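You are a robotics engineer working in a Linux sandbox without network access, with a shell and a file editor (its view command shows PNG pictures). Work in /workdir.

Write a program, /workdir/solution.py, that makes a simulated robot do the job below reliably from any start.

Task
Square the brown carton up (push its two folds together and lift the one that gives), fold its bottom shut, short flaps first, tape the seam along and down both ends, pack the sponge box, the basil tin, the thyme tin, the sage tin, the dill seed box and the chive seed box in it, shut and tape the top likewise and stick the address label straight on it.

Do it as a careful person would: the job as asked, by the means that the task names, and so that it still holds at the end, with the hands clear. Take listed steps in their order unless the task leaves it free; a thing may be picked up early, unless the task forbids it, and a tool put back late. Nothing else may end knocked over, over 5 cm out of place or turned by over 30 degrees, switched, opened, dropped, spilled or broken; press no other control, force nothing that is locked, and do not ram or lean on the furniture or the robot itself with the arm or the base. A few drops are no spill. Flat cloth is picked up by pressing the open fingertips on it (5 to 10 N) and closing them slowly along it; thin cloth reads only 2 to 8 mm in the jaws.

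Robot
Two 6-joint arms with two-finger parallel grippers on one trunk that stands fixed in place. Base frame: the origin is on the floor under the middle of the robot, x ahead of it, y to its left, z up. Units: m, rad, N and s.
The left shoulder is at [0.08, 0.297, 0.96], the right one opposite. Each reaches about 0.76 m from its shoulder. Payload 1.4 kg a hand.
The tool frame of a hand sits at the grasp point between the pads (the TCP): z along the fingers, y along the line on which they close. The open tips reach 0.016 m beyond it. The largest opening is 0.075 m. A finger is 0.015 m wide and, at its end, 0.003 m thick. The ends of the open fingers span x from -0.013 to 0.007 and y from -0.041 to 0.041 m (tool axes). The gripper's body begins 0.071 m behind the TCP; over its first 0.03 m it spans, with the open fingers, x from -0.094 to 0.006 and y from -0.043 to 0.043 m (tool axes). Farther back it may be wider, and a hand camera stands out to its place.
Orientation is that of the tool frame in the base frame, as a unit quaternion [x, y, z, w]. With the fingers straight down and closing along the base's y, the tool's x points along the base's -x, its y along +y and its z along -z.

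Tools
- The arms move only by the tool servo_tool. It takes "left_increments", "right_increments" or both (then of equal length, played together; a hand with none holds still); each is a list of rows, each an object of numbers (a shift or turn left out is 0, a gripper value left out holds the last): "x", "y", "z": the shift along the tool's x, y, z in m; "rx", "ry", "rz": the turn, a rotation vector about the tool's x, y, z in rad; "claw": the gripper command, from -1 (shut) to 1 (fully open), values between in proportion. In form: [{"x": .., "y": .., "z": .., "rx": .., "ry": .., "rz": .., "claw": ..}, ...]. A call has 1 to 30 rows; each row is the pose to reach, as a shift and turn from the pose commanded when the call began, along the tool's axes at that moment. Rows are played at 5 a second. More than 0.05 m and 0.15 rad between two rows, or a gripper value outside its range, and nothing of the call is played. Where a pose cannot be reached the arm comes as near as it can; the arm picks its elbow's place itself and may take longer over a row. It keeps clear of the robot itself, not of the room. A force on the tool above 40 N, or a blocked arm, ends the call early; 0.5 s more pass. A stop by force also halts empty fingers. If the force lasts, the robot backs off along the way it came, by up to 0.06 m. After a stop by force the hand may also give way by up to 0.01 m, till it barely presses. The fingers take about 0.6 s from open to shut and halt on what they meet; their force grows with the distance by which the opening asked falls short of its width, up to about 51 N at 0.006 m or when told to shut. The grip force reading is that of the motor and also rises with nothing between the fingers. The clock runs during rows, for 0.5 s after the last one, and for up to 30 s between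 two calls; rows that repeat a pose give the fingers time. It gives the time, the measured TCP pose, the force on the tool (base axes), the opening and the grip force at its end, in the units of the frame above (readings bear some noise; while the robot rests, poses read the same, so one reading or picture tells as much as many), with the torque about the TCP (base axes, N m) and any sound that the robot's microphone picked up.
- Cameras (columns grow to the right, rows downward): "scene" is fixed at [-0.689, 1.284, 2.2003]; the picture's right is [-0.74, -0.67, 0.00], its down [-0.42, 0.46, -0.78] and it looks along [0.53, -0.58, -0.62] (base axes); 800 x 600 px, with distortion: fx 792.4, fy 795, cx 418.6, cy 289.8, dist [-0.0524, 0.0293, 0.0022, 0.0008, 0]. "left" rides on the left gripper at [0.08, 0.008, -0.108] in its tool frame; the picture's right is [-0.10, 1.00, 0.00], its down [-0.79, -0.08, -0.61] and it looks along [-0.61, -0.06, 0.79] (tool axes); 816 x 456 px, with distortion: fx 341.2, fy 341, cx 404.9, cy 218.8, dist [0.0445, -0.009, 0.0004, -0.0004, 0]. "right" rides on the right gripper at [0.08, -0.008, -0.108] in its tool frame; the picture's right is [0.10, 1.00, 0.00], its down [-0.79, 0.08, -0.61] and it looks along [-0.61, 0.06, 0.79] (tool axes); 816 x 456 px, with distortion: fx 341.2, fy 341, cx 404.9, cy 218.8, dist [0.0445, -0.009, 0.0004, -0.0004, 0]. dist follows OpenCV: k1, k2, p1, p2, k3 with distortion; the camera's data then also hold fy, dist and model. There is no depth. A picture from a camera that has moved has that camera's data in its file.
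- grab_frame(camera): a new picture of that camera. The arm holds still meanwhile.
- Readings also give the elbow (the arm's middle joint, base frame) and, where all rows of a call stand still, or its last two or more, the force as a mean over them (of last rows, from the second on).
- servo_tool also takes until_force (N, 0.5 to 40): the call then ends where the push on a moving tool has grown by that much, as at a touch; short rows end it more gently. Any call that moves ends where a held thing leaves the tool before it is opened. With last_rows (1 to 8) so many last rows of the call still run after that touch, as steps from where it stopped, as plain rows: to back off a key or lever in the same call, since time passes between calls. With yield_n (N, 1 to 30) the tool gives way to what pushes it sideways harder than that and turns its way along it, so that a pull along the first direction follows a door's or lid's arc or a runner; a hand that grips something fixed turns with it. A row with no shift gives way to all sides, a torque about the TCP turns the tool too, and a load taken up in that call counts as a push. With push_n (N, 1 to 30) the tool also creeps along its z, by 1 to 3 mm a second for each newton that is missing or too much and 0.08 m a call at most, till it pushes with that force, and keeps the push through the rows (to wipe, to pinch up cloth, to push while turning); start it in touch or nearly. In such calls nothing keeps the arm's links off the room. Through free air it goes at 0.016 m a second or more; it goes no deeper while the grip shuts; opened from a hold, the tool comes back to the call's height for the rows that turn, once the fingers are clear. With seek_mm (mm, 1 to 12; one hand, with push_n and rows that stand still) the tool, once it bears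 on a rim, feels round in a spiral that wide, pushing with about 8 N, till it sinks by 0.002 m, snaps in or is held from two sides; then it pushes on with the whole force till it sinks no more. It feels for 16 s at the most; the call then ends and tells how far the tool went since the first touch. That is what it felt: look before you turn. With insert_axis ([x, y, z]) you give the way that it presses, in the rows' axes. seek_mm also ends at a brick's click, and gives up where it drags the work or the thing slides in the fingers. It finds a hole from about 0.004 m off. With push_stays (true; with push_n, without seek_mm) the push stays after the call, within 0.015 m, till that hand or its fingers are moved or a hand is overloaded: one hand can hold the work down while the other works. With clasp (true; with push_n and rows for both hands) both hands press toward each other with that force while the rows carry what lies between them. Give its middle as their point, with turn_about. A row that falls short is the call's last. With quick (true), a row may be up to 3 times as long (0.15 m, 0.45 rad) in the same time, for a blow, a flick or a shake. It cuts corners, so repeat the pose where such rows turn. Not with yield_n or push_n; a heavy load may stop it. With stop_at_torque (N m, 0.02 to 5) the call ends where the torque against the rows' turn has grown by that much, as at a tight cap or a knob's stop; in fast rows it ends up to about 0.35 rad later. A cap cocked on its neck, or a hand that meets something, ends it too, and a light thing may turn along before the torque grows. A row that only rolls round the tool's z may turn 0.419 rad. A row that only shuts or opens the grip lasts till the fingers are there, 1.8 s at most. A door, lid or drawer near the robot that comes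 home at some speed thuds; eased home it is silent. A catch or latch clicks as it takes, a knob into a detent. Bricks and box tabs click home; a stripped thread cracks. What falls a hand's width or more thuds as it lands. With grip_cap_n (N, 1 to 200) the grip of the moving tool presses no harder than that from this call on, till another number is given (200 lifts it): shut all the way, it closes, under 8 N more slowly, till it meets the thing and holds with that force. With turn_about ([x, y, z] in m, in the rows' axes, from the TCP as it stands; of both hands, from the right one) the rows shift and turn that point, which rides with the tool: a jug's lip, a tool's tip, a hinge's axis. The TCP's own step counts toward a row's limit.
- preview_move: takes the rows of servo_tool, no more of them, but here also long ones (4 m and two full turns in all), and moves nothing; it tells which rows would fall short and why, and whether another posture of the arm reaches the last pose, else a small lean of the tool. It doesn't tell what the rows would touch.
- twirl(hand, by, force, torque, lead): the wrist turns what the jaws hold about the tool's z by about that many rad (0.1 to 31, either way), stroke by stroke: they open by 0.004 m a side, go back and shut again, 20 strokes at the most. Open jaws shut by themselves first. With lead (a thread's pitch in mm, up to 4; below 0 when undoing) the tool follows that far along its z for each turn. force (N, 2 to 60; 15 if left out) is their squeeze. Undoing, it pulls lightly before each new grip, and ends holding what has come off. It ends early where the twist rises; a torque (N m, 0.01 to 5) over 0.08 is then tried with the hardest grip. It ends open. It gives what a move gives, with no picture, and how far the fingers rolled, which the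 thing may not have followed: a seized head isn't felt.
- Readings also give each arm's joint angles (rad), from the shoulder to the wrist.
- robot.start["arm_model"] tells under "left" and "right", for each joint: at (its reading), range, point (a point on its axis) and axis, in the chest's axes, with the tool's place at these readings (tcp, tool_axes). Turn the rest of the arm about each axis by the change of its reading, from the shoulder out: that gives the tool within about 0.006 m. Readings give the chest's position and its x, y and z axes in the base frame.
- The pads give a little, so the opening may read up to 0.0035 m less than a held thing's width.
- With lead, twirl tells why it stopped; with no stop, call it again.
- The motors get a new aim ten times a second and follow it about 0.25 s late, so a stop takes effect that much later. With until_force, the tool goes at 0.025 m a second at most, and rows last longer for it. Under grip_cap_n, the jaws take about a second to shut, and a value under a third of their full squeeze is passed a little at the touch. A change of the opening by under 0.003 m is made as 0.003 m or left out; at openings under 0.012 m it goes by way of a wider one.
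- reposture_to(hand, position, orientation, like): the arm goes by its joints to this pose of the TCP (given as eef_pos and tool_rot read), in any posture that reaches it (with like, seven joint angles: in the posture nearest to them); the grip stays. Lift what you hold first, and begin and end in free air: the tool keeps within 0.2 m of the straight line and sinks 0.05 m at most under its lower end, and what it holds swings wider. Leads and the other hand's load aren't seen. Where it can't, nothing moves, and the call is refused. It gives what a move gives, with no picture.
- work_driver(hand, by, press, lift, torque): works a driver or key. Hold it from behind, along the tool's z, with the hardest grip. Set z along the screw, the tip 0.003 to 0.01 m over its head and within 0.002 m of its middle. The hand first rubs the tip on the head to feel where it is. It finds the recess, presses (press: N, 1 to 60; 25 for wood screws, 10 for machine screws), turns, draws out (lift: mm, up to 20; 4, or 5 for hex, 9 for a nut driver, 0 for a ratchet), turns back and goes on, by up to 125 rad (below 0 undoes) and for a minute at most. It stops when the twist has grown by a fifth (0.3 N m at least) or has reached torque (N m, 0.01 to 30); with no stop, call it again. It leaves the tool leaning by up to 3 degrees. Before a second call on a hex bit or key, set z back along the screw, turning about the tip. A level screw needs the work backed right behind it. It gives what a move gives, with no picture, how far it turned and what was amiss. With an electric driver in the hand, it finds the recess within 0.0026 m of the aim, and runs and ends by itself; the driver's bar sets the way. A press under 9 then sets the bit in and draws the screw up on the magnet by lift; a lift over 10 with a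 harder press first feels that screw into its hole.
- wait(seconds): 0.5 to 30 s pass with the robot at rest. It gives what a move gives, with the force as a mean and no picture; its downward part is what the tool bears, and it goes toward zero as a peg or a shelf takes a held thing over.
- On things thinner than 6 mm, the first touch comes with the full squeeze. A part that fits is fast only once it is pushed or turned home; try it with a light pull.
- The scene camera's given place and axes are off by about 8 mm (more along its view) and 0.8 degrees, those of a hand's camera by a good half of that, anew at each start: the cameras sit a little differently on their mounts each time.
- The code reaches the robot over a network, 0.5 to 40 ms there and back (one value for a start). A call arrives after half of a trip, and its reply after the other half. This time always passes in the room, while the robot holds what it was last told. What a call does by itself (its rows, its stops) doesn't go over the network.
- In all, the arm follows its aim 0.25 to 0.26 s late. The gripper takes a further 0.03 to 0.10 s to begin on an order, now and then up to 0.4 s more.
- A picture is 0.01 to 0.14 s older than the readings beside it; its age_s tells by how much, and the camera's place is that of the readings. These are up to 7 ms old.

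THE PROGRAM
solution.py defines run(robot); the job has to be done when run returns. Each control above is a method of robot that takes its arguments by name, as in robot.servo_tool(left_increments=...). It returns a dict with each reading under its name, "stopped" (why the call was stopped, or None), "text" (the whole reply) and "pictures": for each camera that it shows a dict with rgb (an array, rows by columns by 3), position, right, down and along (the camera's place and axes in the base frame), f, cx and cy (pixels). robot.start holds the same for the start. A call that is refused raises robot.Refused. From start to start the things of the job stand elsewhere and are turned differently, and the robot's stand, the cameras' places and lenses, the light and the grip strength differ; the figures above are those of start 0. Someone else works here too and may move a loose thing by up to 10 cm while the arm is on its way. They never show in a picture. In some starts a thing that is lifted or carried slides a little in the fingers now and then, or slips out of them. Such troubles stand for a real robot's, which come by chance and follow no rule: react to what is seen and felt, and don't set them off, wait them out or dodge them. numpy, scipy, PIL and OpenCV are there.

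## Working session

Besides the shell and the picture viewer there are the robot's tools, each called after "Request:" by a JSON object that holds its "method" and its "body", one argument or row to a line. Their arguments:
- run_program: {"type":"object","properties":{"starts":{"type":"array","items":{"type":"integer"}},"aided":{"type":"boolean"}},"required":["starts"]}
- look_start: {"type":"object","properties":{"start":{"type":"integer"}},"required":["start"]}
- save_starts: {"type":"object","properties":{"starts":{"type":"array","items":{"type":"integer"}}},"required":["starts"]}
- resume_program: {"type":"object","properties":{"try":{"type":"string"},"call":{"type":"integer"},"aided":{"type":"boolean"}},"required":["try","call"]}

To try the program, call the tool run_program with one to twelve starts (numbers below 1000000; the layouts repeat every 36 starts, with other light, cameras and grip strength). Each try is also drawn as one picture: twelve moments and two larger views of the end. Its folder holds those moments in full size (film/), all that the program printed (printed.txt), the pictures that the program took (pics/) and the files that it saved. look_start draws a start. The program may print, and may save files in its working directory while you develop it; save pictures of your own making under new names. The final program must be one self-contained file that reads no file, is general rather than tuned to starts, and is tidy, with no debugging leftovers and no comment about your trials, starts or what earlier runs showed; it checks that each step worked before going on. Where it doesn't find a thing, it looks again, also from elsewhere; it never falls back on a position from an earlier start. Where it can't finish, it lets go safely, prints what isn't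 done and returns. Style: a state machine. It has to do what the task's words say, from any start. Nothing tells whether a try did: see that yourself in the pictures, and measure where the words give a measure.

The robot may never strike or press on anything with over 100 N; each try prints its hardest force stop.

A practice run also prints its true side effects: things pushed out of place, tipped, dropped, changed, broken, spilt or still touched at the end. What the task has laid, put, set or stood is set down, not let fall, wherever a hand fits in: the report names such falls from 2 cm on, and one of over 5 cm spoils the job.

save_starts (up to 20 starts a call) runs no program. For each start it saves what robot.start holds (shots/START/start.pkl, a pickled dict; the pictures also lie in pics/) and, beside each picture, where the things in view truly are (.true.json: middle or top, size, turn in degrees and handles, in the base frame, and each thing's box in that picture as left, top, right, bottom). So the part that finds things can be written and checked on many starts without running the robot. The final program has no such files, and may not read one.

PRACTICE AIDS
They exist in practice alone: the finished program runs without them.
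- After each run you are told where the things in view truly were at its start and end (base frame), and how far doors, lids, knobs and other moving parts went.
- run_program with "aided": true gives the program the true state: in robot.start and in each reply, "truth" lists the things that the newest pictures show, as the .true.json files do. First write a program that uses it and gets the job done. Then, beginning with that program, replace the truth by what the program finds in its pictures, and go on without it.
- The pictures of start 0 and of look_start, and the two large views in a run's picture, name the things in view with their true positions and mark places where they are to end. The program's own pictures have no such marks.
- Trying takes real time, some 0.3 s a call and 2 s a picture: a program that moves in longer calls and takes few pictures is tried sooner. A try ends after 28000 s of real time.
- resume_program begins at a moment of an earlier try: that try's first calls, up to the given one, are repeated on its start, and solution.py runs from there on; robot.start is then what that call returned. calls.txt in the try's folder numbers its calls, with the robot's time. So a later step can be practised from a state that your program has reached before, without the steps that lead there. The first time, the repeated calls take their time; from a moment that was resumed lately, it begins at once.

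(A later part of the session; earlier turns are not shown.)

```bash
cd /workdir; cat src/a_geometry.py src/b_arms.py src/c_rig.py
```

```text
"""Square up a carton, tape its bottom, pack it, tape its top and label it."""
import contextlib
import copy
import functools
import itertools
import re
from collections import Counter
from dataclasses import dataclass, field, replace
from enum import Enum

import cv2
import numpy as np
from scipy.linalg import block_diag
from scipy.ndimage import maximum_filter
from scipy.optimize import least_squares
from scipy.spatial import ConvexHull
from scipy.spatial.distance import cdist
from scipy.spatial.transform import Rotation

# ------------------------------------------------------------------ geometry

rad, deg, norm = np.radians, np.degrees, np.linalg.norm
X, Y, Z = np.eye(3)


def vec(*values):
    return np.array(values, float)


def unit(v):
    return np.asarray(v, float) / norm(v)


def wrap(angle, period=2 * np.pi):
    return (angle + period / 2) % period - period / 2


def rot(v):
    return Rotation.from_rotvec(v).as_matrix()


def rotvec(R):
    return Rotation.from_matrix(R).as_rotvec()


def Rx(a):
    c, s = np.cos(a), np.sin(a)
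    return np.array([[1.0, 0, 0], [0, c, -s], [0, s, c]])


def Ry(a):
    c, s = np.cos(a), np.sin(a)
    return np.array([[c, 0, s], [0, 1.0, 0], [-s, 0, c]])


def Rz(a):
    c, s = np.cos(a), np.sin(a)
    return np.array([[c, -s, 0], [s, c, 0], [0, 0, 1.0]])


def axes(z, x):
    """The orientation with this z axis whose x axis is nearest to x."""
    z = unit(z)
    x = unit(np.asarray(x, float) - z * np.dot(z, x))
    return np.column_stack([x, np.cross(z, x), z])


def pose(p=(0, 0, 0), R=np.eye(3)):
    T = np.eye(4)
    T[:3, :3], T[:3, 3] = R, p
    return T


def nudge(x):
    """The pose given by a shift and a rotation vector."""
    return pose(x[:3], rot(x[3:6]))


def inv(T):
    return pose(-T[:3, :3].T @ T[:3, 3], T[:3, :3].T)


def apply(T, points):
    return np.asarray(points, float) @ T[:3, :3].T + T[:3, 3]


def shifted(T, d):
    return pose(T[:3, 3] + d, T[:3, :3])


def raised(T, height):
    return shifted(T, Z * height)


def yaw_of(T):
    return np.arctan2(T[1, 0], T[0, 0])


def apart(A, B):
    """Distance and angle between two poses."""
    cosine = (np.trace(A[:3, :3].T @ B[:3, :3]) - 1) / 2
    return norm(A[:3, 3] - B[:3, 3]), np.arccos(np.clip(cosine, -1, 1))


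def blend(A, B, t):
    turn = rotvec(A[:3, :3].T @ B[:3, :3])
    return pose(A[:3, 3] + (B[:3, 3] - A[:3, 3]) * t, A[:3, :3] @ rot(turn * t))


def grid(*ranges):
    return np.array(list(itertools.product(*ranges)), float)


def corners(half):
    return grid(*((-h, h) if h else [0] for h in half))


def balls(points, radius=0.0):
    """Spheres as rows of x, y, z, radius."""
    points = np.atleast_2d(points)
    return np.c_[points, np.full(len(points), radius)]


def carried(T, spheres):
    return np.c_[apply(T, spheres[:, :3]), spheres[:, 3]]


def between(spheres, others):
    return (cdist(spheres[:, :3], others[:, :3]) - spheres[:, 3:] - others[:, 3]).min()


def box_distance(points, T, half):
    """Signed distance of points from the box with pose T."""
    d = np.abs((points - T[:3, 3]) @ T[:3, :3]) - half
    return norm(np.maximum(d, 0), axis=1) + np.minimum(d.max(1), 0)


# ------------------------------------------------------------------ the arms

LEFT, RIGHT = HANDS = ('left', 'right')
SIDE = {LEFT: 1.0, RIGHT: -1.0}
OTHER = {LEFT: RIGHT, RIGHT: LEFT}
DOWN = np.diag([-1.0, 1.0, -1.0])
LIMITS = np.array([[-2.58, 3.02], [-1.536, 2.06], [0.035, 3.054], [-1.536, 1.536], [0.035, 3.107], [-2.06, 2.06]])
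UPPER_ARM, FOREARM, WRIST_LINK = 0.264, vec(-0.06, 0, 0.245), 0.074
WRIST_TO_TCP = vec(0.044, 0, 0.1663)
FINGERTIP = vec(0, 0, 0.016)
JAW = 0.075
STIFFNESS = vec(350, 350, 300, 11, 10.5, 11)
STRETCHED = 0.72  # with its elbow bent less, an arm takes seconds to settle where its motors say it is
RESTING = vec(0, 0.2, 1.7, 1.24, 1.57, 0)
LEVERS = vec(0.45, 0.45, 0.35, 0.25, 0.2, 0.15)


def shoulder(hand):
    return vec(0.06, 0.3 * SIDE[hand], 0.96)


def chain(hand, q):
    """The joints' places, the wrist link's orientation and the tool pose."""
    mirror = -SIDE[hand]
    A = Rz(mirror * q[0])
    top = shoulder(hand) + 0.02 * A[:, 0]
    elbow = top + A @ Ry(q[1])[:, 2] * UPPER_ARM
    knuckle = elbow + A @ Ry(q[1] + q[2]) @ FOREARM
    link = A @ Ry(q[1] + q[2] + q[3])
    wrist = knuckle + link[:, 2] * WRIST_LINK
    R = link @ Rx(mirror * (q[4] - np.pi / 2)) @ Rz(mirror * q[5])
    return (top, elbow, knuckle, wrist), link, pose(wrist + R @ WRIST_TO_TCP, R)


def forward(hand, q):
    return chain(hand, q)[2]


def solve(hand, T):
    """Joint angles for a tool pose, and how far each, and the arm's stretch, keeps from its limit."""
    mirror, R = -SIDE[hand], T[:3, :3]
    wrist = T[:3, 3] - R @ WRIST_TO_TCP - shoulder(hand)
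    azimuth = np.arctan2(wrist[1], wrist[0])
    M = Rz(-azimuth) @ R
    pitch = wrap(np.arctan2(M[0, 2], M[2, 2]) - 2.1) + 2.1
    out = np.hypot(*wrist[:2]) - 0.02 - WRIST_LINK * np.sin(pitch)
    up = wrist[2] - WRIST_LINK * np.cos(pitch)
    a, b, d = UPPER_ARM, norm(FOREARM), np.hypot(out, up)
    bend = np.arccos(np.clip((d * d - a * a - b * b) / (2 * a * b), -1, 1))
    lift = np.arctan2(out, up) - np.arctan2(b * np.sin(bend), a + b * np.cos(bend))
    elbow = bend + np.arctan2(-FOREARM[0], FOREARM[2])
    swing = np.arcsin(np.clip(-M[1, 2], -1, 1))
    q = vec(mirror * azimuth, lift, elbow, pitch - lift - elbow, mirror * swing + np.pi / 2,
            mirror * np.arctan2(M[1, 0], M[1, 1]))
    return q, np.r_[np.minimum(q - LIMITS[:, 0], LIMITS[:, 1] - q), (a + b - 0.002 - d) * 10]


def inverse(hand, T):
    q, margins = solve(hand, T)
    return q, margins.min()


def joint_axes(hand, q):
    (top, elbow, knuckle, wrist), link, T = chain(hand, q)
    mirror, across = -SIDE[hand], link[:, 1]
    origins = np.array([shoulder(hand), top, elbow, knuckle, wrist, wrist])
    return origins, np.array([mirror * Z, across, across, across, mirror * link[:, 0], mirror * T[:3, 2]]), T


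def torques(hand, q, point, force):
    origins, directions, _ = joint_axes(hand, q)
    return np.cross(directions, point - origins) @ force


RESTING_LEVERS = {hand: torques(hand, RESTING, forward(hand, RESTING)[:3, 3], np.eye(3)).T for hand in HANDS}


def droop(hand, q):
    """What the arm's own weight bends each joint beyond its reading."""
    origins, directions, T = joint_axes(hand, q)
    centres = np.r_[(origins[1:4] + origins[2:5]) / 2, [origins[4], origins[4] + T[:3, :3] @ vec(0.005, 0, 0.07)]]
    weights = 9.81 * vec(1.4, 1.0, 0.45, 0.4, 0.75) * (np.arange(1, 6) >= np.arange(6)[:, None])
    moments = weights @ centres - weights.sum(1)[:, None] * origins
    torque = (np.cross(Z, moments) * directions).sum(1)
    return rad(vec(0, 0.03, 0.03, 0.3, 0.3, 0) * torque + vec(0, 0.05, 0.1, 0.15, 0.15, 0.15) * np.tanh(torque / 0.05))


def actual(hand, q, errors):
    """The tool's pose at readings q, given the joints' errors and the tool's shift in the resting posture."""
    return shifted(forward(hand, q + errors[:6] + droop(hand, q)), errors[6:9] - RESTING_LEVERS[hand] @ errors[:6])


def pressing(hand, T, force, point=FINGERTIP):
    """The pose to command so that the soft arm stands at T while a point of the tool exerts a force."""
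    q = inverse(hand, T)[0]
    bent = q + torques(hand, q, apply(T, point), np.asarray(force, float)) / STIFFNESS
    return forward(hand, bent) @ inv(forward(hand, q)) @ T


def reachable(hand, T):
    """T itself, or the pose nearest to it that the arm can take."""
    q, margin = inverse(hand, T)
    if margin > 0.008:
        return T

    def miss(q):
        P = forward(hand, q)
        return np.r_[P[:3, 3] - T[:3, 3], 0.015 * rotvec(P[:3, :3] @ T[:3, :3].T)]

    low, high = LIMITS[:, 0] + 0.008, LIMITS[:, 1] - 0.008
    low[2] = 0.45
    return forward(hand, least_squares(miss, np.clip(q, low + 1e-4, high - 1e-4), bounds=(low, high), max_nfev=25).x)


@functools.lru_cache(maxsize=None)
def hand_parts(width):
    """Spheres round each finger, the plate behind them, the motor and the camera, in the tool's frame."""
    steps = np.linspace(0, 1, 7)[:, None]
    fingers = [np.concatenate([vec(x0, side * (width / 2 + y0), 0.016) * (1 - steps) + vec(x1, side * (width / 2 + y1), -0.056) * steps
                               for x0, x1 in ((0.007, 0.007), (-0.004, -0.045), (-0.014, -0.096))
                               for y0, y1 in ((0, 0), (0.003, 0.028))]) for side in (-1, 1)]
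    slide = 0.045 + 0.28 * width
    plate = grid(np.linspace(-0.094, 0.006, 5), np.linspace(-slide, slide, 5), (-0.06, -0.086))
    camera = apply(pose((0.087, 0, -0.117), Ry(-0.656)), grid((-0.012, 0.012), (-0.02, 0, 0.02), (-0.003, 0.003)))
    return [*map(balls, fingers), balls(plate), balls(grid([-0.044], [0], (-0.11, -0.14, -0.17)), 0.032),
            balls(np.r_[grid((0, 0.025, 0.05), [0], [-0.123]), camera], 0.012)]


def arm_parts(hand, q):
    """The tool's pose, and spheres round the upper arm, the forearm and the wrist."""
    (top, elbow, knuckle, wrist), link, T = chain(hand, q)
    steps, back = np.linspace(0, 1, 7)[:, None], link[:, 0]
    return T, [balls(top + (elbow - top) * steps[2:], 0.05), balls(elbow + (knuckle - elbow) * steps[1:], 0.045),
               balls([wrist, wrist - 0.04 * back, wrist - 0.07 * back, (knuckle + wrist) / 2 - 0.06 * back], 0.036)]


def camera_mount(hand, errors=np.zeros(15)):
    side = SIDE[hand]
    R = axes((-0.609, -0.059 * side, 0.791), (-0.097 * side, 0.9953, 0))
    return pose((0.08, 0.008 * side, -0.1077), R) @ nudge(errors[9:])


# ------------------------------------------------------------------ moving

TABLE = 0.74
ROW_TIME = 0.2
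NO_FORCE, NO_LOAD = np.zeros(3), np.zeros((0, 4))


class Trouble(Exception):
    """A step did not work."""


class Slipped(Trouble):
    """A held thing left the fingers."""


class Rig:
    """Both arms, in calibrated poses, and what they must keep clear of."""

    def __init__(self, robot):
        self.robot = robot
        self.reply = robot.start
        self.errors = {hand: np.zeros(15) for hand in HANDS}
        self.aim = {hand: self.at(hand) for hand in HANDS}
        self.adrift, self.astray = set(HANDS), set()
        self.loads = dict.fromkeys(HANDS, NO_LOAD)
        self.obstacles = {'table': (pose((0.7, 0, TABLE - 0.3)), vec(0.5, 1.2, 0.3)),
                          'stand': (pose((0, 0, 0.868)), vec(0.14, 0.48, 0.028)),
                          'column': (pose((0, 0, 0.5)), vec(0.1, 0.1, 0.35)),
                          'mast': (pose((-0.04, 0, 1.3)), vec(0.03, 0.03, 0.4))}
        self.random = np.random.default_rng(0)

    def calibrate(self, errors):
        told = {hand: self.told(hand, self.aim[hand]) for hand in HANDS}
        self.errors = dict(zip(HANDS, errors))
        self.aim = {hand: self.true(hand, told[hand]) for hand in HANDS}

    def true(self, hand, T):
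        """Where the tool is when the motors read T."""
        q = inverse(hand, T)[0]
        return actual(hand, q, self.errors[hand]) @ inv(forward(hand, q)) @ T

    def told(self, hand, T):
        """What the motors read when the tool is at T."""
        guess = T
        for _ in range(3):
            guess = guess @ inv(self.true(hand, guess)) @ T
        return guess

    def reading(self, hand):
        return pose(self.reply[hand + '_eef_pos'], Rotation.from_quat(self.reply[hand + '_tool_rot']).as_matrix())

    def at(self, hand):
        return self.true(hand, self.reading(hand))

    def tip(self, hand):
        return apply(self.at(hand), FINGERTIP)

    def joints(self, hand):
        return np.delete(self.reply[hand + '_joint angles'], 2)

    def width(self, hand):
        return self.reply[hand + '_gripper_width']

    def force(self, hand):
        return np.array(self.reply[hand + '_contact_force'])

    def margin(self, hand, T):
        """How far the joints keep from their limits with the tool at T."""
        return inverse(hand, self.told(hand, T))[1]

    def anchor(self, hand):
        """Moves count from the commanded pose, which is not known after a stop: set it to where the hand is."""
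        with contextlib.suppress(self.robot.Refused):
            reply, T = self.reply, self.at(hand)
            self.reply = self.robot.reposture_to(hand=hand, position=list(reply[hand + '_eef_pos']), like=list(reply[hand + '_joint angles']),
                                                 orientation=list(reply[hand + '_tool_rot']))
            self.aim[hand] = T
            if not self.reply['stopped']:
                self.adrift.discard(hand)
                self.astray.discard(hand)

    def play(self, rows, opening=None, **options):
        """Play rows of {hand: pose}; opening is {hand: metres between the jaws}, with 0 for shut."""
        elbows = [[inverse(hand, T)[0][2] for T in (self.aim[hand], rows[-1][hand])] for hand in rows[0]]
        if any(min(ends) < STRETCHED and np.ptp(ends) > 0.05 for ends in elbows):
            rows = rows + rows[-1:] * 10
        while rows:
            for hand in self.adrift & set(rows[0]):
                self.anchor(hand)
            sent = {hand: [reachable(hand, self.told(hand, row[hand])) for row in rows[:30]] for hand in rows[0]}
            increments = {}
            for hand, poses in sent.items():
                back = inv(self.told(hand, self.aim[hand]))
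                steps = [np.r_[D[:3, 3], rotvec(D[:3, :3])].tolist() for D in (back @ T for T in poses)]
                claw = {'claw': min(2 * float(opening[hand]) / JAW - 1, 1)} if hand in (opening or ()) else {}
                increments[hand + '_increments'] = [dict(zip(('x', 'y', 'z', 'rx', 'ry', 'rz'), s), **claw) for s in steps]
            try:
                self.reply = self.robot.servo_tool(**increments, **options)
            except self.robot.Refused as refusal:
                raise Trouble(f'a move was refused: {refusal}')
            stopped = self.reply['stopped']
            short = re.search(r'out of reach.*?row (\d+).*?short by ([\d.]+) m and ([\d.]+) rad', self.reply['text'])
            slip = re.search(r'row (\d+).*left the tool', stopped or '')
            played = int((slip or short).group(1)) if slip or short else min(len(rows), 30)
            nearly = short and float(short.group(2)) <= 0.012 and float(short.group(3)) <= 0.1
            for hand, poses in sent.items():
                self.aim[hand] = self.at(hand) if stopped else self.true(hand, poses[played - 1])
            if stopped or short:
                (self.astray if nearly and not stopped else self.adrift).update(sent)
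            if slip and any(len(self.loads[hand]) for hand in sent):
                raise Slipped(stopped)
            if short and not nearly or stopped and not slip:
                raise Trouble(stopped or 'a pose was out of reach')
            rows = rows[played:]

    def move(self, *stops, speed=0.1, turn=0.5, dwell=0, **options):
        """Move the hands together in straight lines through stops of {hand: pose}."""
        rows, last = [], {hand: self.aim[hand] for stop in stops for hand in stop}
        for stop in stops:
            goal = {**last, **stop}
            seconds = max(max(vec(*apart(last[hand], goal[hand])) / (speed, turn)) for hand in goal)
            count = max(1, int(np.ceil(seconds / ROW_TIME - 0.01)))
            rows += [{hand: blend(last[hand], goal[hand], k / count) for hand in goal} for k in range(1, count + 1)]
            last = goal
        self.play(rows + [last] * dwell, **options)

    def follow(self, hand, *poses, **options):
        self.move(*({hand: T} for T in poses), **options)

    def grip(self, hand, opening, force=200):
        self.play([{hand: self.aim[hand]}] * 5, {hand: opening}, grip_cap_n=force)

    def wait(self, seconds):
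        self.reply = self.robot.wait(seconds=seconds)

    def picture(self, hand):
        return self.robot.grab_frame(camera=hand)['pictures'][hand]

    def parts(self, hand):
        T, links = arm_parts(hand, inverse(hand, self.at(hand))[0])
        return links + [carried(T, part) for part in hand_parts(round(self.width(hand), 3))]

    def shape(self, hand, q, width=None, bare=False):
        T, links = arm_parts(hand, q)
        tool = hand_parts(round(self.width(hand) if width is None else width, 3))
        return np.concatenate([*links, carried(T, np.concatenate([*tool, NO_LOAD if bare else self.loads[hand]]))])

    def gaps(self, spheres, boxes):
        return np.min([box_distance(spheres[:, :3], *box) for box in boxes], axis=0) - spheres[:, 3]

    def around(self, ignore=()):
        return [box for name, box in self.obstacles.items() if not name.startswith(ignore)]

    def clearance(self, hand, q, width=None, ignore=(), other=None):
        """The least distance of an arm from the obstacles and from the other arm's spheres."""
        spheres = self.shape(hand, q, width)
        gap = self.gaps(spheres, self.around(ignore)).min()
        if other is None:
            return gap
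        return min(gap, between(spheres, other) - 0.01)

    def eased(self, hand, T, point, boxes, width=0.0, room=0.01, hold=1.0):
        """The pose near T that is within reach and leaves room to the boxes; a point of the tool is held in place."""
        def moved(x):
            return T @ pose(point) @ nudge(x) @ pose(-point)

        def faults(x):
            q, margins = solve(hand, moved(x))
            tight = np.maximum(room - self.gaps(self.shape(hand, q, width, bare=True), boxes), 0)
            return np.r_[hold * x[:3], 0.025 * x[3:], tight, 0.3 * np.maximum(0.08 - margins, 0)]

        if not faults(np.zeros(6)).any():
            return T
        return moved(least_squares(faults, np.zeros(6), x_scale=[0.1] * 3 + [1] * 3, max_nfev=20, ftol=1e-3).x)

    def poised(self, hand, T, force=NO_FORCE, point=FINGERTIP, width=0.0):
        """The command that has a point of the tool, placed as at T, exert a force on the carton."""
        T = self.eased(hand, T, point, self.around(('carton', 'table')), width, room=0.008, hold=5)
        return pressing(hand, T, force, point)

    def standing(self, hand):
        return self.shape(hand, inverse(hand, self.at(hand))[0])

    def plan(self, hand, start, goal, width):
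        """Joint waypoints from start to goal that keep clear of everything, or None."""
        other = self.standing(OTHER[hand])
        ends = [(q, self.clearance(hand, q, width, other=other)) for q in (start, goal)]

        def length(a, b):
            return norm((a - b) * LEVERS, axis=-1)

        def free(a, b):
            for q in np.linspace(a, b, int(length(a, b) / 0.015) + 2)[1:]:
                need = min(0.035, *(gap + 0.15 * length(q, end) for end, gap in ends)) - 0.004
                if self.clearance(hand, q, width, other=other) < need:
                    return False
            return True

        if free(start, goal):
            return [start, goal]
        trees = [[start]], [[goal]]
        low = np.maximum(np.minimum(start, goal) - 0.9, LIMITS[:, 0] + 0.09)
        high = np.minimum(np.maximum(start, goal) + 0.9, LIMITS[:, 1] - 0.09)
        for attempt in range(1500):
            grown, far = trees[attempt % 2], trees[1 - attempt % 2]
            sample = self.random.uniform(low, high)
            branch = min(grown, key=lambda path: length(path[-1], sample))
            q = branch[-1] + (sample - branch[-1]) * min(1, 0.12 / length(branch[-1], sample))
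            if not free(branch[-1], q):
                continue
            grown.append(branch + [q])
            near = min(far, key=lambda path: length(path[-1], q))
            if free(q, near[-1]):
                path = (grown[-1] + near[::-1])[::-1 if attempt % 2 else 1]
                short = [start]
                while len(path) > 1:
                    skip = next(k for k in range(len(path) - 1, 0, -1) if k == 1 or free(path[0], path[k]))
                    path = path[skip:]
                    short.append(path[0])
                return short
        return None

    def travel(self, hand, T, opening=None, speed=0.22, dwell=0):
        """Take a hand through free air to T, setting its jaws on the way."""
        if hand in self.astray | self.adrift:
            self.anchor(hand)
        T = self.true(hand, reachable(hand, self.told(hand, T)))
        width = max(self.width(hand), opening or 0)
        path = self.plan(hand, inverse(hand, self.aim[hand])[0], inverse(hand, T)[0], width)
        if path is None:
            raise Trouble(f'no free way for the {hand} hand')
        rows = []
        for a, b in zip(path, path[1:]):
            fine = [forward(hand, q) for q in np.linspace(a, b, 21)]
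            seconds = 20 * max(max(vec(*apart(A, B)) / (speed, 3 * speed)) for A, B in zip(fine, fine[1:]))
            pace = np.ones(int(seconds / ROW_TIME) + 3)
            pace[[1, -2]], pace[[0, -1]] = 0.7, 0.35
            rows += [{hand: forward(hand, a + (b - a) * t)} for t in np.cumsum(pace) / pace.sum()]
        self.play(rows + rows[-1:] * dwell, None if opening is None else {hand: opening})

    def back_off(self, hand, room=0.03):
        """Draw a hand straight away from whatever it is near."""
        for _ in range(3):
            T, other = self.at(hand), self.standing(OTHER[hand])

            def clear(T):
                q, margin = inverse(hand, T)
                return self.clearance(hand, q, other=other) + min(margin, 0)

            if clear(T) > room:
                return
            ways = [Z, -T[:3, 2]] + [unit(Rz(a) @ vec(1, 0, up)) for a in rad(range(0, 360, 45)) for up in (0.2, 1.2)]
            way = max(ways, key=lambda way: sum(clear(shifted(T, way * step)) for step in (0.01, 0.02, 0.04)))
            with contextlib.suppress(Trouble):
                self.follow(hand, shifted(T, way * 0.04), speed=0.06)
```

```bash
cd /workdir; cat src/e_things.py src/e_zmodels.py
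```

```text
# ------------------------------------------------------------------ the things on the table

WALL, END = 0.0785, 0.1135  # half the carton's outer width and length
BOARD, FLAP, HEIGHT = 0.0035, 0.075, 0.1
TAPE, SHUT = 0.024, rad(80)  # half the tape's width; only tape keeps a long flap farther in than this
SPRUNG = rad((52, 90, 52, 90))  # where the folded flaps come to rest
BOTTOM_UP, UPRIGHT = TABLE + 0.176, TABLE + 0.103  # heights of the upper crease
TRAY_TOP = TABLE + 0.009
TRAY = vec(0.095, 0.135, 0.0045)

GUN_HEIGHT, HANDLE_WIDTH = TABLE + 0.038, 0.022
ROLLER, GUN_CENTRE, GUN_WEIGHT = vec(0.141, -0.05, 0), vec(0.035, 0, -0.005), vec(0, 0, 2.9)
GUN_SHAPE = np.r_[balls(grid(np.linspace(-0.137, -0.02, 6), [-0.017], [0]), 0.017),
                  balls([(0.04 + 0.03 * np.cos(a), 0.012 + 0.03 * np.sin(a), 0) for a in rad(range(0, 360, 45))], 0.027),
                  balls(grid((0.1, 0.125), [-0.04], [0]), 0.027)]
LABEL = vec(0.057, 0.038, 0)
LABEL_ON_FEEDER = pose((-0.005, -0.137, 0.046))  # from the tape gun's place
LABEL_PLACE = pose((-0.036, 0, 0.003), Rz(np.pi / 2))  # from the middle of the carton's top


@dataclass(eq=False)
class Ware:
    """One of the goods: its size has y where the jaws close; then come its place on the tray and where it goes in the carton."""
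    name: str
    tint: tuple
    size: np.ndarray
    on_tray: tuple
    across: float
    along: float
    base: float = 0.0

    @property
    def round(self):
        return self.size[0] == self.size[1]


# The goods lie near the carton's middle, where they leave the short flaps room to be folded well in.
TIN = vec(0.05, 0.05, 0.032)
WARES = [Ware('sponge box', (0.62, -0.8), vec(0.08, 0.052, 0.042), (-0.047, 0.082), -0.008, 0.005),
         Ware('basil tin', (-0.18, -0.52), TIN, (0.05, -0.088), 0.04, 0.033),
         Ware('thyme tin', (0.28, 0.2), TIN, (0.05, 0), 0.04, -0.032),
         Ware('sage tin', (-0.1, 0.1), TIN, (0.05, 0.088), -0.04, 0, base=0.041),
         Ware('dill seed box', (0.3, -1.1), vec(0.06, 0.042, 0.024), (-0.047, -0.09), 0.04, 0, base=0.03),
         Ware('chive seed box', (0.53, -0.03), vec(0.042, 0.06, 0.024), (-0.047, -0.008), 0.035, 0, base=0.054)]


def standing_at(x, y, yaw, z=TABLE):
    return pose((x, y, z), Rz(yaw))


def on_table(T):
    return standing_at(T[0, 3], T[1, 3], yaw_of(T))


def gun_boxes(T):
    return {'gun roll': (T @ pose((0.04, 0.012, 0)), vec(0.05, 0.05, 0.029)),
            'gun nose': (T @ pose((0.11, -0.035, 0)), vec(0.045, 0.03, 0.029)),
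            'gun handle': (T @ pose((-0.08, -0.017, 0)), vec(0.073, 0.013, 0.018))}


class Lie(Enum):
    """How the carton rests on the table."""
    TUBE = 'on a long wall, open at both ends'
    BOTTOM_UP = 'bottom up'
    ON_SIDE = 'on a long wall, with its bottom shut'
    UPRIGHT = 'upright'


@dataclass
class Carton:
    """The carton's place on the table, how far it is opened, and how far its upper flaps are folded in."""
    place: np.ndarray
    lie: Lie = Lie.TUBE
    opening: float = rad(2)
    flaps: np.ndarray = field(default_factory=lambda: np.zeros(4))  # far, left, near, right

    @property
    def gaping(self):
        return self.flaps[::2].max() < rad(40)

    @property
    def shut(self):
        return self.flaps[::2].min() > SHUT

    @property
    def crease(self):
        return raised(self.place, (BOTTOM_UP if self.lie is Lie.BOTTOM_UP else UPRIGHT) - TABLE)

    @property
    def bounds(self):
        """The lowest and highest corner of a box round it, in the frame of its place."""
        reach = HEIGHT / 2 + FLAP
        if self.lie is Lie.TUBE:
            over, up = 0.152 * np.cos(self.opening), 0.152 * np.sin(self.opening)
            return vec(-reach, -END - max(over, 0), 0), vec(reach, END - min(over, 0), up + 2 * BOARD)
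        if self.lie is Lie.ON_SIDE:
            return vec(-reach, -END, 0), vec(HEIGHT / 2 + BOARD, END, 2 * WALL)
        return vec(-WALL, -END, 0), vec(WALL, END, self.crease[2, 3] - TABLE + max(FLAP * np.cos(self.flaps.min()), BOARD))


class Bench:
    """What is known of the things on the table, kept as the rig's obstacles."""

    def __init__(self, rig):
        self.obstacles = rig.obstacles
        self.marks = np.zeros((0, 2))
        self.station = self.gun = self.carton = None
        self.wares = {}

    def stands_on_table(self, T, half):
        self.marks = np.r_[self.marks, apply(T, corners(half))[:, :2]]

    def on_the_table(self, points):
        """How far points lie inside the part of the table that things were seen to stand on."""
        planes = ConvexHull(self.marks).equations
        return -(points[:, :2] @ planes[:, :2].T + planes[:, 2]).max()

    def set_poster(self, foot):
        self.obstacles['poster'] = foot @ pose(R=Ry(rad(30))) @ pose((0.1, 0, 0.15)), vec(0.1, 0.215, 0.155)
        self.stands_on_table(foot, (0, 0.21, 0))

    def set_tray(self, T):
        self.obstacles['tray'] = raised(on_table(T), TRAY[2]), TRAY
        self.stands_on_table(T, TRAY)

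    def set_station(self, T):
        """T is the tape gun's own place, on a board that it shares with the label feeder."""
        self.station = T
        board = T @ pose((0, -0.068, -0.0335)), vec(0.165, 0.135, 0.0045)
        edge = apply(board[0], corners(board[1]))[:, 1].min()
        self.obstacles.update({'board': board, 'feeder': (T @ pose((0.008, -0.137, 0.01)), vec(0.075, 0.06, 0.039)),
                               'wall': (pose((0.5, edge - 0.235, 1.2)), vec(1, 0.2, 1))})
        self.stands_on_table(*board)

    def set_gun(self, T):
        self.gun = T
        self.forget('gun')
        if T is not None:
            self.obstacles.update(gun_boxes(T))

    def set_ware(self, ware, T):
        self.wares[ware.name] = T
        self.forget(ware.name)
        if T is not None:
            self.obstacles[ware.name] = T, ware.size / 2

    def set_carton(self, carton):
        self.carton = carton
        low, high = carton.bounds
        self.obstacles['carton'] = carton.place @ pose((low + high) / 2), (high - low) / 2

    def forget(self, prefix):
        for name in [name for name in self.obstacles if name.startswith(prefix)]:
            del self.obstacles[name]


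# ------------------------------------------------------------------ fitting shapes to pictures
# A shape is a list of convex solids and their poses, in a frame that stands on the table.

PRINT = 0.0001  # half the height of a solid that stands for a patch of colour


class Solid:
    """An upright prism: the planes of its faces, and points along its edges with the step from one to the next."""

    def __init__(self, outline, half_height, edged=True):
        self.outline = outline
        low, high = (np.c_[outline, np.full(len(outline), z)] for z in (-half_height, half_height))
        self.planes = np.unique(ConvexHull(np.r_[low, high]).equations.round(6), axis=0)
        points, steps = [], []
        for a, b in zip(np.r_[low, high, low], np.r_[np.roll(low, 1, 0), np.roll(high, 1, 0), high]):
            count = round(norm(b - a) / 0.008) * edged
            points += [a + (b - a) * (k + 0.5) / count for k in range(count)]
            steps += [(b - a) / max(count, 1)] * count
        self.points, self.steps = np.reshape(points, (-1, 3)), np.reshape(steps, (-1, 3))
        self.printed = np.full(len(points), half_height == PRINT)


@functools.lru_cache(maxsize=None)
def block(x, y, z):
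    return Solid(vec((-x, -y), (x, -y), (x, y), (-x, y)), z)


@functools.lru_cache(maxsize=None)
def drum(radius, z):
    angles = np.linspace(0, 2 * np.pi, min(32, int(radius / 0.0008)), endpoint=False)
    return Solid(radius * np.c_[np.cos(angles), np.sin(angles)], z)


def first_hits(shape, eye, rays):
    """At which multiple of its length each ray meets the shape or the table, and the surface's normal there."""
    depth, normals = np.where(rays[:, 2] < 0, (TABLE - 0.001 - eye[2]) / np.minimum(rays[:, 2], -1e-9), 1e9), np.tile(Z, (len(rays), 1))
    for solid, T in shape:
        faces = solid.planes[:, :3] @ T[:3, :3].T
        toward = rays @ faces.T
        crossing = -(faces @ (eye - T[:3, 3]) + solid.planes[:, 3]) / np.where(toward == 0, 1e-12, toward)
        entries = np.where(toward < 0, crossing, -np.inf)
        entry = entries.max(1)
        hit = (entry > 0) & (entry < depth) & (entry < np.where(toward < 0, np.inf, crossing).min(1))
        depth[hit], normals[hit] = entry[hit], faces[entries[hit].argmax(1)]
    return depth, normals


def edge_points(shape):
    """Points on the edges of a shape, and the next point after each."""
    return np.concatenate([apply(T, [solid.points, solid.points + solid.steps]) for solid, T in shape], axis=1)


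def showing(shape, points, printed, view):
    """Which of these edge points a view shows as an edge."""
    eye = view.pose[:3, 3]
    rays = points[0] - eye
    length, aside = norm(rays, axis=1), np.cross(rays, points[1] - points[0])
    aside *= (1.2 / view.lens[0, 0] * length / (norm(aside, axis=1) + 1e-12))[:, None]
    seen = np.flatnonzero((1 - first_hits(shape, eye, rays)[0]) * length < 0.001)
    both = rays[seen] + aside[seen], rays[seen] - aside[seen]
    (depth, normals), (depth2, normals2) = (first_hits(shape, eye, side) for side in both)
    step = ((both[0] * depth[:, None] - both[1] * depth2[:, None]) * normals).sum(1)
    return seen[((normals * normals2).sum(1) < 0.9) | (np.abs(step) > 0.002) | printed[seen]]


def in_picture(view, points):
    """Edge points' pixels, their edges' normals and direction numbers, and the length that each stands for."""
    pixels, ahead = view.project(points)
    along = ahead - pixels
    angle = np.arctan2(along[..., 0], -along[..., 1])
    return (pixels, np.stack([np.cos(angle), np.sin(angle)], -1), np.rint(angle * BINS / np.pi).astype(int) % BINS,
            np.minimum(norm(along, axis=-1), 12))


def lookup(maps, directions, pixels):
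    column, row = (np.clip(np.rint(pixels[..., k]), 0, maps.shape[-1 - k] - 1).astype(int) for k in (0, 1))
    return maps[directions, row, column]


class Fit:
    """A model, which is a function from values to a shape, laid over some views."""

    def __init__(self, model, values, views):
        self.model, self.values, self.views = model, np.array(values, float), views
        shape = model(self.values)
        self.points, self.counts = edge_points(shape), [len(solid.points) for solid, _ in shape]
        printed = np.concatenate([solid.printed for solid, _ in shape])
        self.seen = [showing(shape, self.points, printed, view) for view in views]

    def support(self, points=None, width=1.3):
        """How many pixels of the model's edges the pictures bear out."""
        total, points = 0, self.points if points is None else points
        for view, seen in zip(self.views, self.seen):
            pixels, _, directions, lengths = in_picture(view, points[..., seen, :])
            total += (lookup(view.evidence(width), directions, pixels) * lengths).sum(-1) / 100
        return total

    def score(self):
        return self.support()

    def extent(self):
        """How many pixels of the model's edges are in sight."""
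        sights = [in_picture(view, self.points[:, seen]) for view, seen in zip(self.views, self.seen)]
        return sum(lookup(view.free[None], 0, sight[0]) @ sight[3] for view, sight in zip(self.views, sights))

    @property
    def share(self):
        return self.score / (self.extent + 50)

    @property
    def merit(self):
        """Edges that the pictures should show and don't count against a fit."""
        return self.score - 0.17 * self.extent

    def at(self, values):
        return Fit(self.model, values, self.views)

    def swept(self, reach, turn, count, width=4):
        """The likeliest places within reach for a model whose first values are x, y and yaw."""
        pivot = self.points[0].mean(0) * (1, 1, 0)
        size = norm((self.points[0] - pivot)[:, :2], axis=1).max()
        pitch = 0.0045 * width * np.median([norm(view.pose[:3, 3] - self.points[0].mean(0)) for view in self.views])
        steps = [step * np.arange(-(span // step), span // step + 1) for span, step in ((reach, pitch), (reach, pitch), (turn, 1.4 * pitch / size))]
        shifts = grid(steps[0], steps[1], [0])
        few = copy.copy(self)
        used = np.unique(np.concatenate([seen[::3] for seen in self.seen]))
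        few.seen = [np.flatnonzero(np.isin(used, seen[::3])) for seen in self.seen]
        turned = [(self.points[:, None, used] - pivot) @ Rz(a).T + pivot for a in steps[2]]
        scores = np.stack([few.support(points + shifts[:, None], width) for points in turned], -1).reshape(tuple(map(len, steps)))
        peaks = np.argwhere(scores == maximum_filter(scores, 3))
        fits = []
        for i, j, k in peaks[np.argsort(-scores[tuple(peaks.T)])[:count]]:
            place = Rz(steps[2][k]) @ (vec(*self.values[:2], 0) - pivot) + pivot
            fits.append(self.at([place[0] + steps[0][i], place[1] + steps[1][j], self.values[2] + steps[2][k], *self.values[3:]]))
        return fits

    def only(self, solid):
        """The fit of one of the model's solids."""
        first, count = np.cumsum([0, *self.counts])[solid], self.counts[solid]
        part = copy.copy(self)
        part.seen = [seen[(seen >= first) & (seen < first + count)] for seen in self.seen]
        return part

    def scanned(self, index, choices, margin=0, solid=None):
        """The fit with one of its values changed to the best of some choices; one far from it must be better by a margin."""
        def changed(choice):
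            return self.at(np.r_[self.values[:index], choice, self.values[index + 1:]])

        def worth(choice):
            fit = changed(choice) if solid is None else changed(choice).only(solid)
            return fit.support(width=2) - 0.2 * fit.extent - margin * min(abs(choice - self.values[index]) / rad(15), 1)

        choice = max([self.values[index], *choices], key=worth)
        return changed(max(choice + np.linspace(-0.5, 0.5, 5) * (choices[1] - choices[0]), key=worth))

    def polished(self, sizes, reaches=(7, 4, 3, 2)):
        """Draw the model's edges onto the nearest ones in the pictures; sizes tell how unsure the values are."""
        fit, sizes = self, np.array(sizes, float)
        for reach in reaches:
            moved = np.array([edge_points(self.model(fit.values + 0.01 * change))[0] for change in np.diag(sizes)])
            offsets, slopes, misses, weights = np.arange(-reach, reach + 0.1, 0.5), [], [], []
            for view, seen in zip(fit.views, fit.seen):
                pixels, normals, directions, lengths = in_picture(view, fit.points[:, seen])
                distance = lookup(view.edge_distance, directions[:, None], pixels[:, None] + offsets[:, None] * normals[:, None])
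                pull = (distance <= 2) * np.exp(-2 * (offsets / reach) ** 2)
                pull = pull * (np.abs(offsets - offsets[pull.argmax(1)][:, None]) <= 1)
                misses.append(pull @ offsets / (pull.sum(1) + 1e-9))
                weights.append(lengths / 30 * pull.any(1))
                slopes.append(((view.project(moved[:, seen]) - pixels) * normals).sum(-1).T / 0.01)
            slopes, misses, weights = map(np.concatenate, (slopes, misses, weights))
            change = np.zeros(len(sizes))
            for _ in range(5):
                weighted = slopes.T * weights / (1 + ((misses - slopes @ change) * 3 / reach) ** 2)
                change = np.linalg.solve(weighted @ slopes + np.eye(len(sizes)), weighted @ misses)
            fit = fit.at(fit.values + change * sizes)
        return fit

    def refined(self, sizes):
        """Polish the fit, and see if it has not caught on edges that run close by the right ones."""
        fit = self.polished(sizes)
        return best([fit] + [other.polished(sizes, (3, 2, 2)) for other in fit.swept(0.014, 0, 2, width=1.3)])


def placed(values):
    """A model's first values are x, y, yaw and how much too high it seems to be."""
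    return standing_at(*values[:3], TABLE + values[3])


def best(fits):
    return max(fits, key=lambda fit: fit.merit)


# The carton's body has z along its walls toward its bottom; its turn about y, and its middle's height, in each lie.
CONTENTS = Solid(block(WALL - BOARD, END - BOARD, 1).outline, 0.035, edged=False)
LIES = {Lie.TUBE: (-90, None), Lie.BOTTOM_UP: (0, 0.126), Lie.ON_SIDE: (90, WALL), Lie.UPRIGHT: (180, 0.0525)}


def carton_shape(lie, values):
    """The four upper flaps, the walls and the other flaps, from its place, opening and upper flaps' angles."""
    turn, height = LIES[lie]
    over = (WALL - BOARD) * vec(np.sin(values[4]), -np.cos(values[4]), 0)
    body = placed(values) @ pose((0, over[1], BOARD + over[0]) if lie is Lie.TUBE else Z * height, Ry(rad(turn)))
    along = Y * (END - BOARD)
    ring = [over - along, over + along, along - over, -along - over]
    upper, others = [], []
    for k in (2, 1, 0, 3) if lie is Lie.UPRIGHT else range(4):
        a, b, short = ring[k], ring[(k + 1) % 4], k % 2
        wall = body @ pose((a + b) / 2, Rz(np.arctan2(*(b - a)[1::-1]) - np.pi / 2)) @ pose(X * BOARD / 2)
        half = (WALL if short else END) - BOARD
        others.append((block(BOARD / 2, half, 0.0505 - short * BOARD), wall))
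        for top in (False, True):
            is_upper = top == (lie is Lie.UPRIGHT)
            shut = not top and lie in (Lie.ON_SIDE, Lie.UPRIGHT)
            angle = np.pi / 2 if shut else values[5 + len(upper)] if is_upper else 0
            hinge = wall @ pose(R=Rx(np.pi * top)) @ pose(Z * (0.0505 - short * BOARD), Ry(-angle))
            (upper if is_upper else others).append((block(BOARD / 2, half - 0.002, FLAP / 2), hinge @ pose(Z * FLAP / 2)))
    if lie is Lie.UPRIGHT:
        others.append((CONTENTS, placed(values) @ pose(Z * 0.035)))
    if lie is Lie.ON_SIDE or min(values[5::2]) > SHUT:
        others.append((block(TAPE, END, PRINT), body @ pose(Z * (-0.0525 if lie is Lie.UPRIGHT else 0.0525))))
    return upper + others


def carton_fit(carton, views):
    values = np.r_[carton.place[:2, 3], yaw_of(carton.place), 0, carton.opening, carton.flaps]
    return Fit(functools.partial(carton_shape, carton.lie), values, views)


def carton_of(fit):
    return Carton(standing_at(*fit.values[:2], wrap(fit.values[2])), fit.model.args[0], fit.values[4], fit.values[5:])


def carton_in(views, guesses, reach):
    """The best fit within reach of the guesses, with the flaps that stand free set as they are seen."""
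    def sizes(fit):
        carton = carton_of(fit)
        free = carton.lie in (Lie.BOTTOM_UP, Lie.UPRIGHT) and not carton.shut
        return np.r_[0.01, 0.01, 0.05, 0.002, 0.04, 1e-6 + 0.05 * free * vec(1, carton.gaping, 1, carton.gaping)]

    guesses = [*guesses, *(replace(guess, flaps=SPRUNG) for guess in guesses if guess.shut)]
    fits = [fit for guess in guesses for fit in carton_fit(guess, views).swept(reach, 0.15 + 4 * reach, 4)]
    fit = best(fit.polished(sizes(fit)) for fit in fits)
    carton = carton_of(fit)
    if carton.lie is Lie.TUBE:
        fit = fit.scanned(4, rad(range(2, 130, 4)))
    elif carton.lie is not Lie.ON_SIDE and not carton.shut:
        for flap in (0, 2):
            fit = fit.scanned(5 + flap, rad(range(-12, 70 if carton.flaps[1::2].max() > rad(40) else 25, 6)), 50, flap)
        for flap in (1, 3) if carton_of(fit).gaping else ():
            fit = fit.scanned(5 + flap, rad(range(-12, 105, 6)), 30, flap)
    return fit.refined(sizes(fit))


def rigid(parts):
    return lambda values: [(solid, placed(values) @ T) for solid, T in parts]


def spotted(views, spots, middle, reach, yaws=(0,), count=1):
    """The likeliest x, y and yaw near a middle for a thing that has spots, each given as its tint and its place over the table."""
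    cell = 0.004
    steps = np.arange(-1, 1, cell / (reach + 0.13)) * (reach + 0.13)
    cells, scores = grid(steps + middle[0], steps + middle[1], [TABLE]), 0
    for tint, place in spots:
        pixels = [view.project(cells + Z * place[2]) for view in views]
        votes = sum(lookup(view.likeness(tint)[None], 0, at) / 100 for view, at in zip(views, pixels))
        sights = sum(lookup(view.free[None], 0, at) for view, at in zip(views, pixels))
        votes = np.sqrt(cv2.GaussianBlur((votes / (sights + 0.3)).reshape(len(steps), -1), (0, 0), 0.014 / cell))
        scores += np.array([np.roll(votes, -np.rint(Rz(yaw) @ place / cell).astype(int)[:2], (0, 1)) for yaw in yaws])
    scores *= np.hypot(*np.meshgrid(steps, steps)) < reach
    peaks = np.argwhere(scores == maximum_filter(scores, 7))
    peaks = peaks[np.argsort(-scores[tuple(peaks.T)])[:count]]
    return [vec(middle[0] + steps[i], middle[1] + steps[j], yaws[k]) for k, i, j in peaks if scores[k, i, j] > 0.2 * len(spots)]


GREEN = (-0.41, -0.41)
GUN_PARTS = [(drum(0.0545, 0.024), pose((0.034, 0.0095, 0))), (drum(0.038, PRINT), pose((0.034, 0.0095, 0.024))),
             (block(0.063, 0.0105, 0.0135), pose((-0.0925, -0.017, 0.002))), (drum(0.011, 0.024), pose(ROLLER))]
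GUN_SPOTS = [(GREEN, vec(0.034, 0.0105, 0.06)), (GREEN, vec(-0.05, -0.017, 0.045)), (GREEN, vec(-0.11, -0.017, 0.045))]
POSTER_PARTS = [(block(0.001, 0.21, 0.15), pose(R=Ry(rad(30))) @ pose(Z * 0.15))]


def ware_parts(ware, base):
    """A ware and the print on its top."""
    middle, top = (pose(Z * (base + ware.size[2] * part)) for part in (0.5, 1))
    if ware.round:
        return [(drum(*ware.size[1:] / 2), middle), (drum(0.0178, PRINT), top), (drum(0.0217, PRINT), top)]
    short, long = np.sort(ware.size[:2] / 2)
    return [(block(*ware.size / 2), middle),
            (block(0.885 * long, 0.62 * short, PRINT), top @ pose(R=Rz(np.pi / 2 * ware.size[:2].argmax())) @ pose(Y * 0.24 * short))]


def ware_in(views, ware, near, reach, tray):
    fits = []
    for x, y, _ in spotted(views, [(ware.tint, Z * (0.009 + 0.7 * ware.size[2]))], near, reach, count=2):
        for base in {0.009 * (box_distance(vec((x, y, TRAY_TOP)), tray, TRAY)[0] < rim) for rim in (0.0001, 0.02)}:
            model = rigid(ware_parts(ware, base))
            for yaw in [0] if ware.round else rad(range(0, 360, 45)):
                fits += Fit(model, (x, y, yaw, 0), views).swept(0.03, 0 if ware.round else 0.45, 3)
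    sizes = 0.005, 0.005, 0.1, 0.002
    return [fit.refined(sizes) for fit in sorted((fit.polished(sizes) for fit in fits), key=lambda fit: -fit.merit)[:6]]
```

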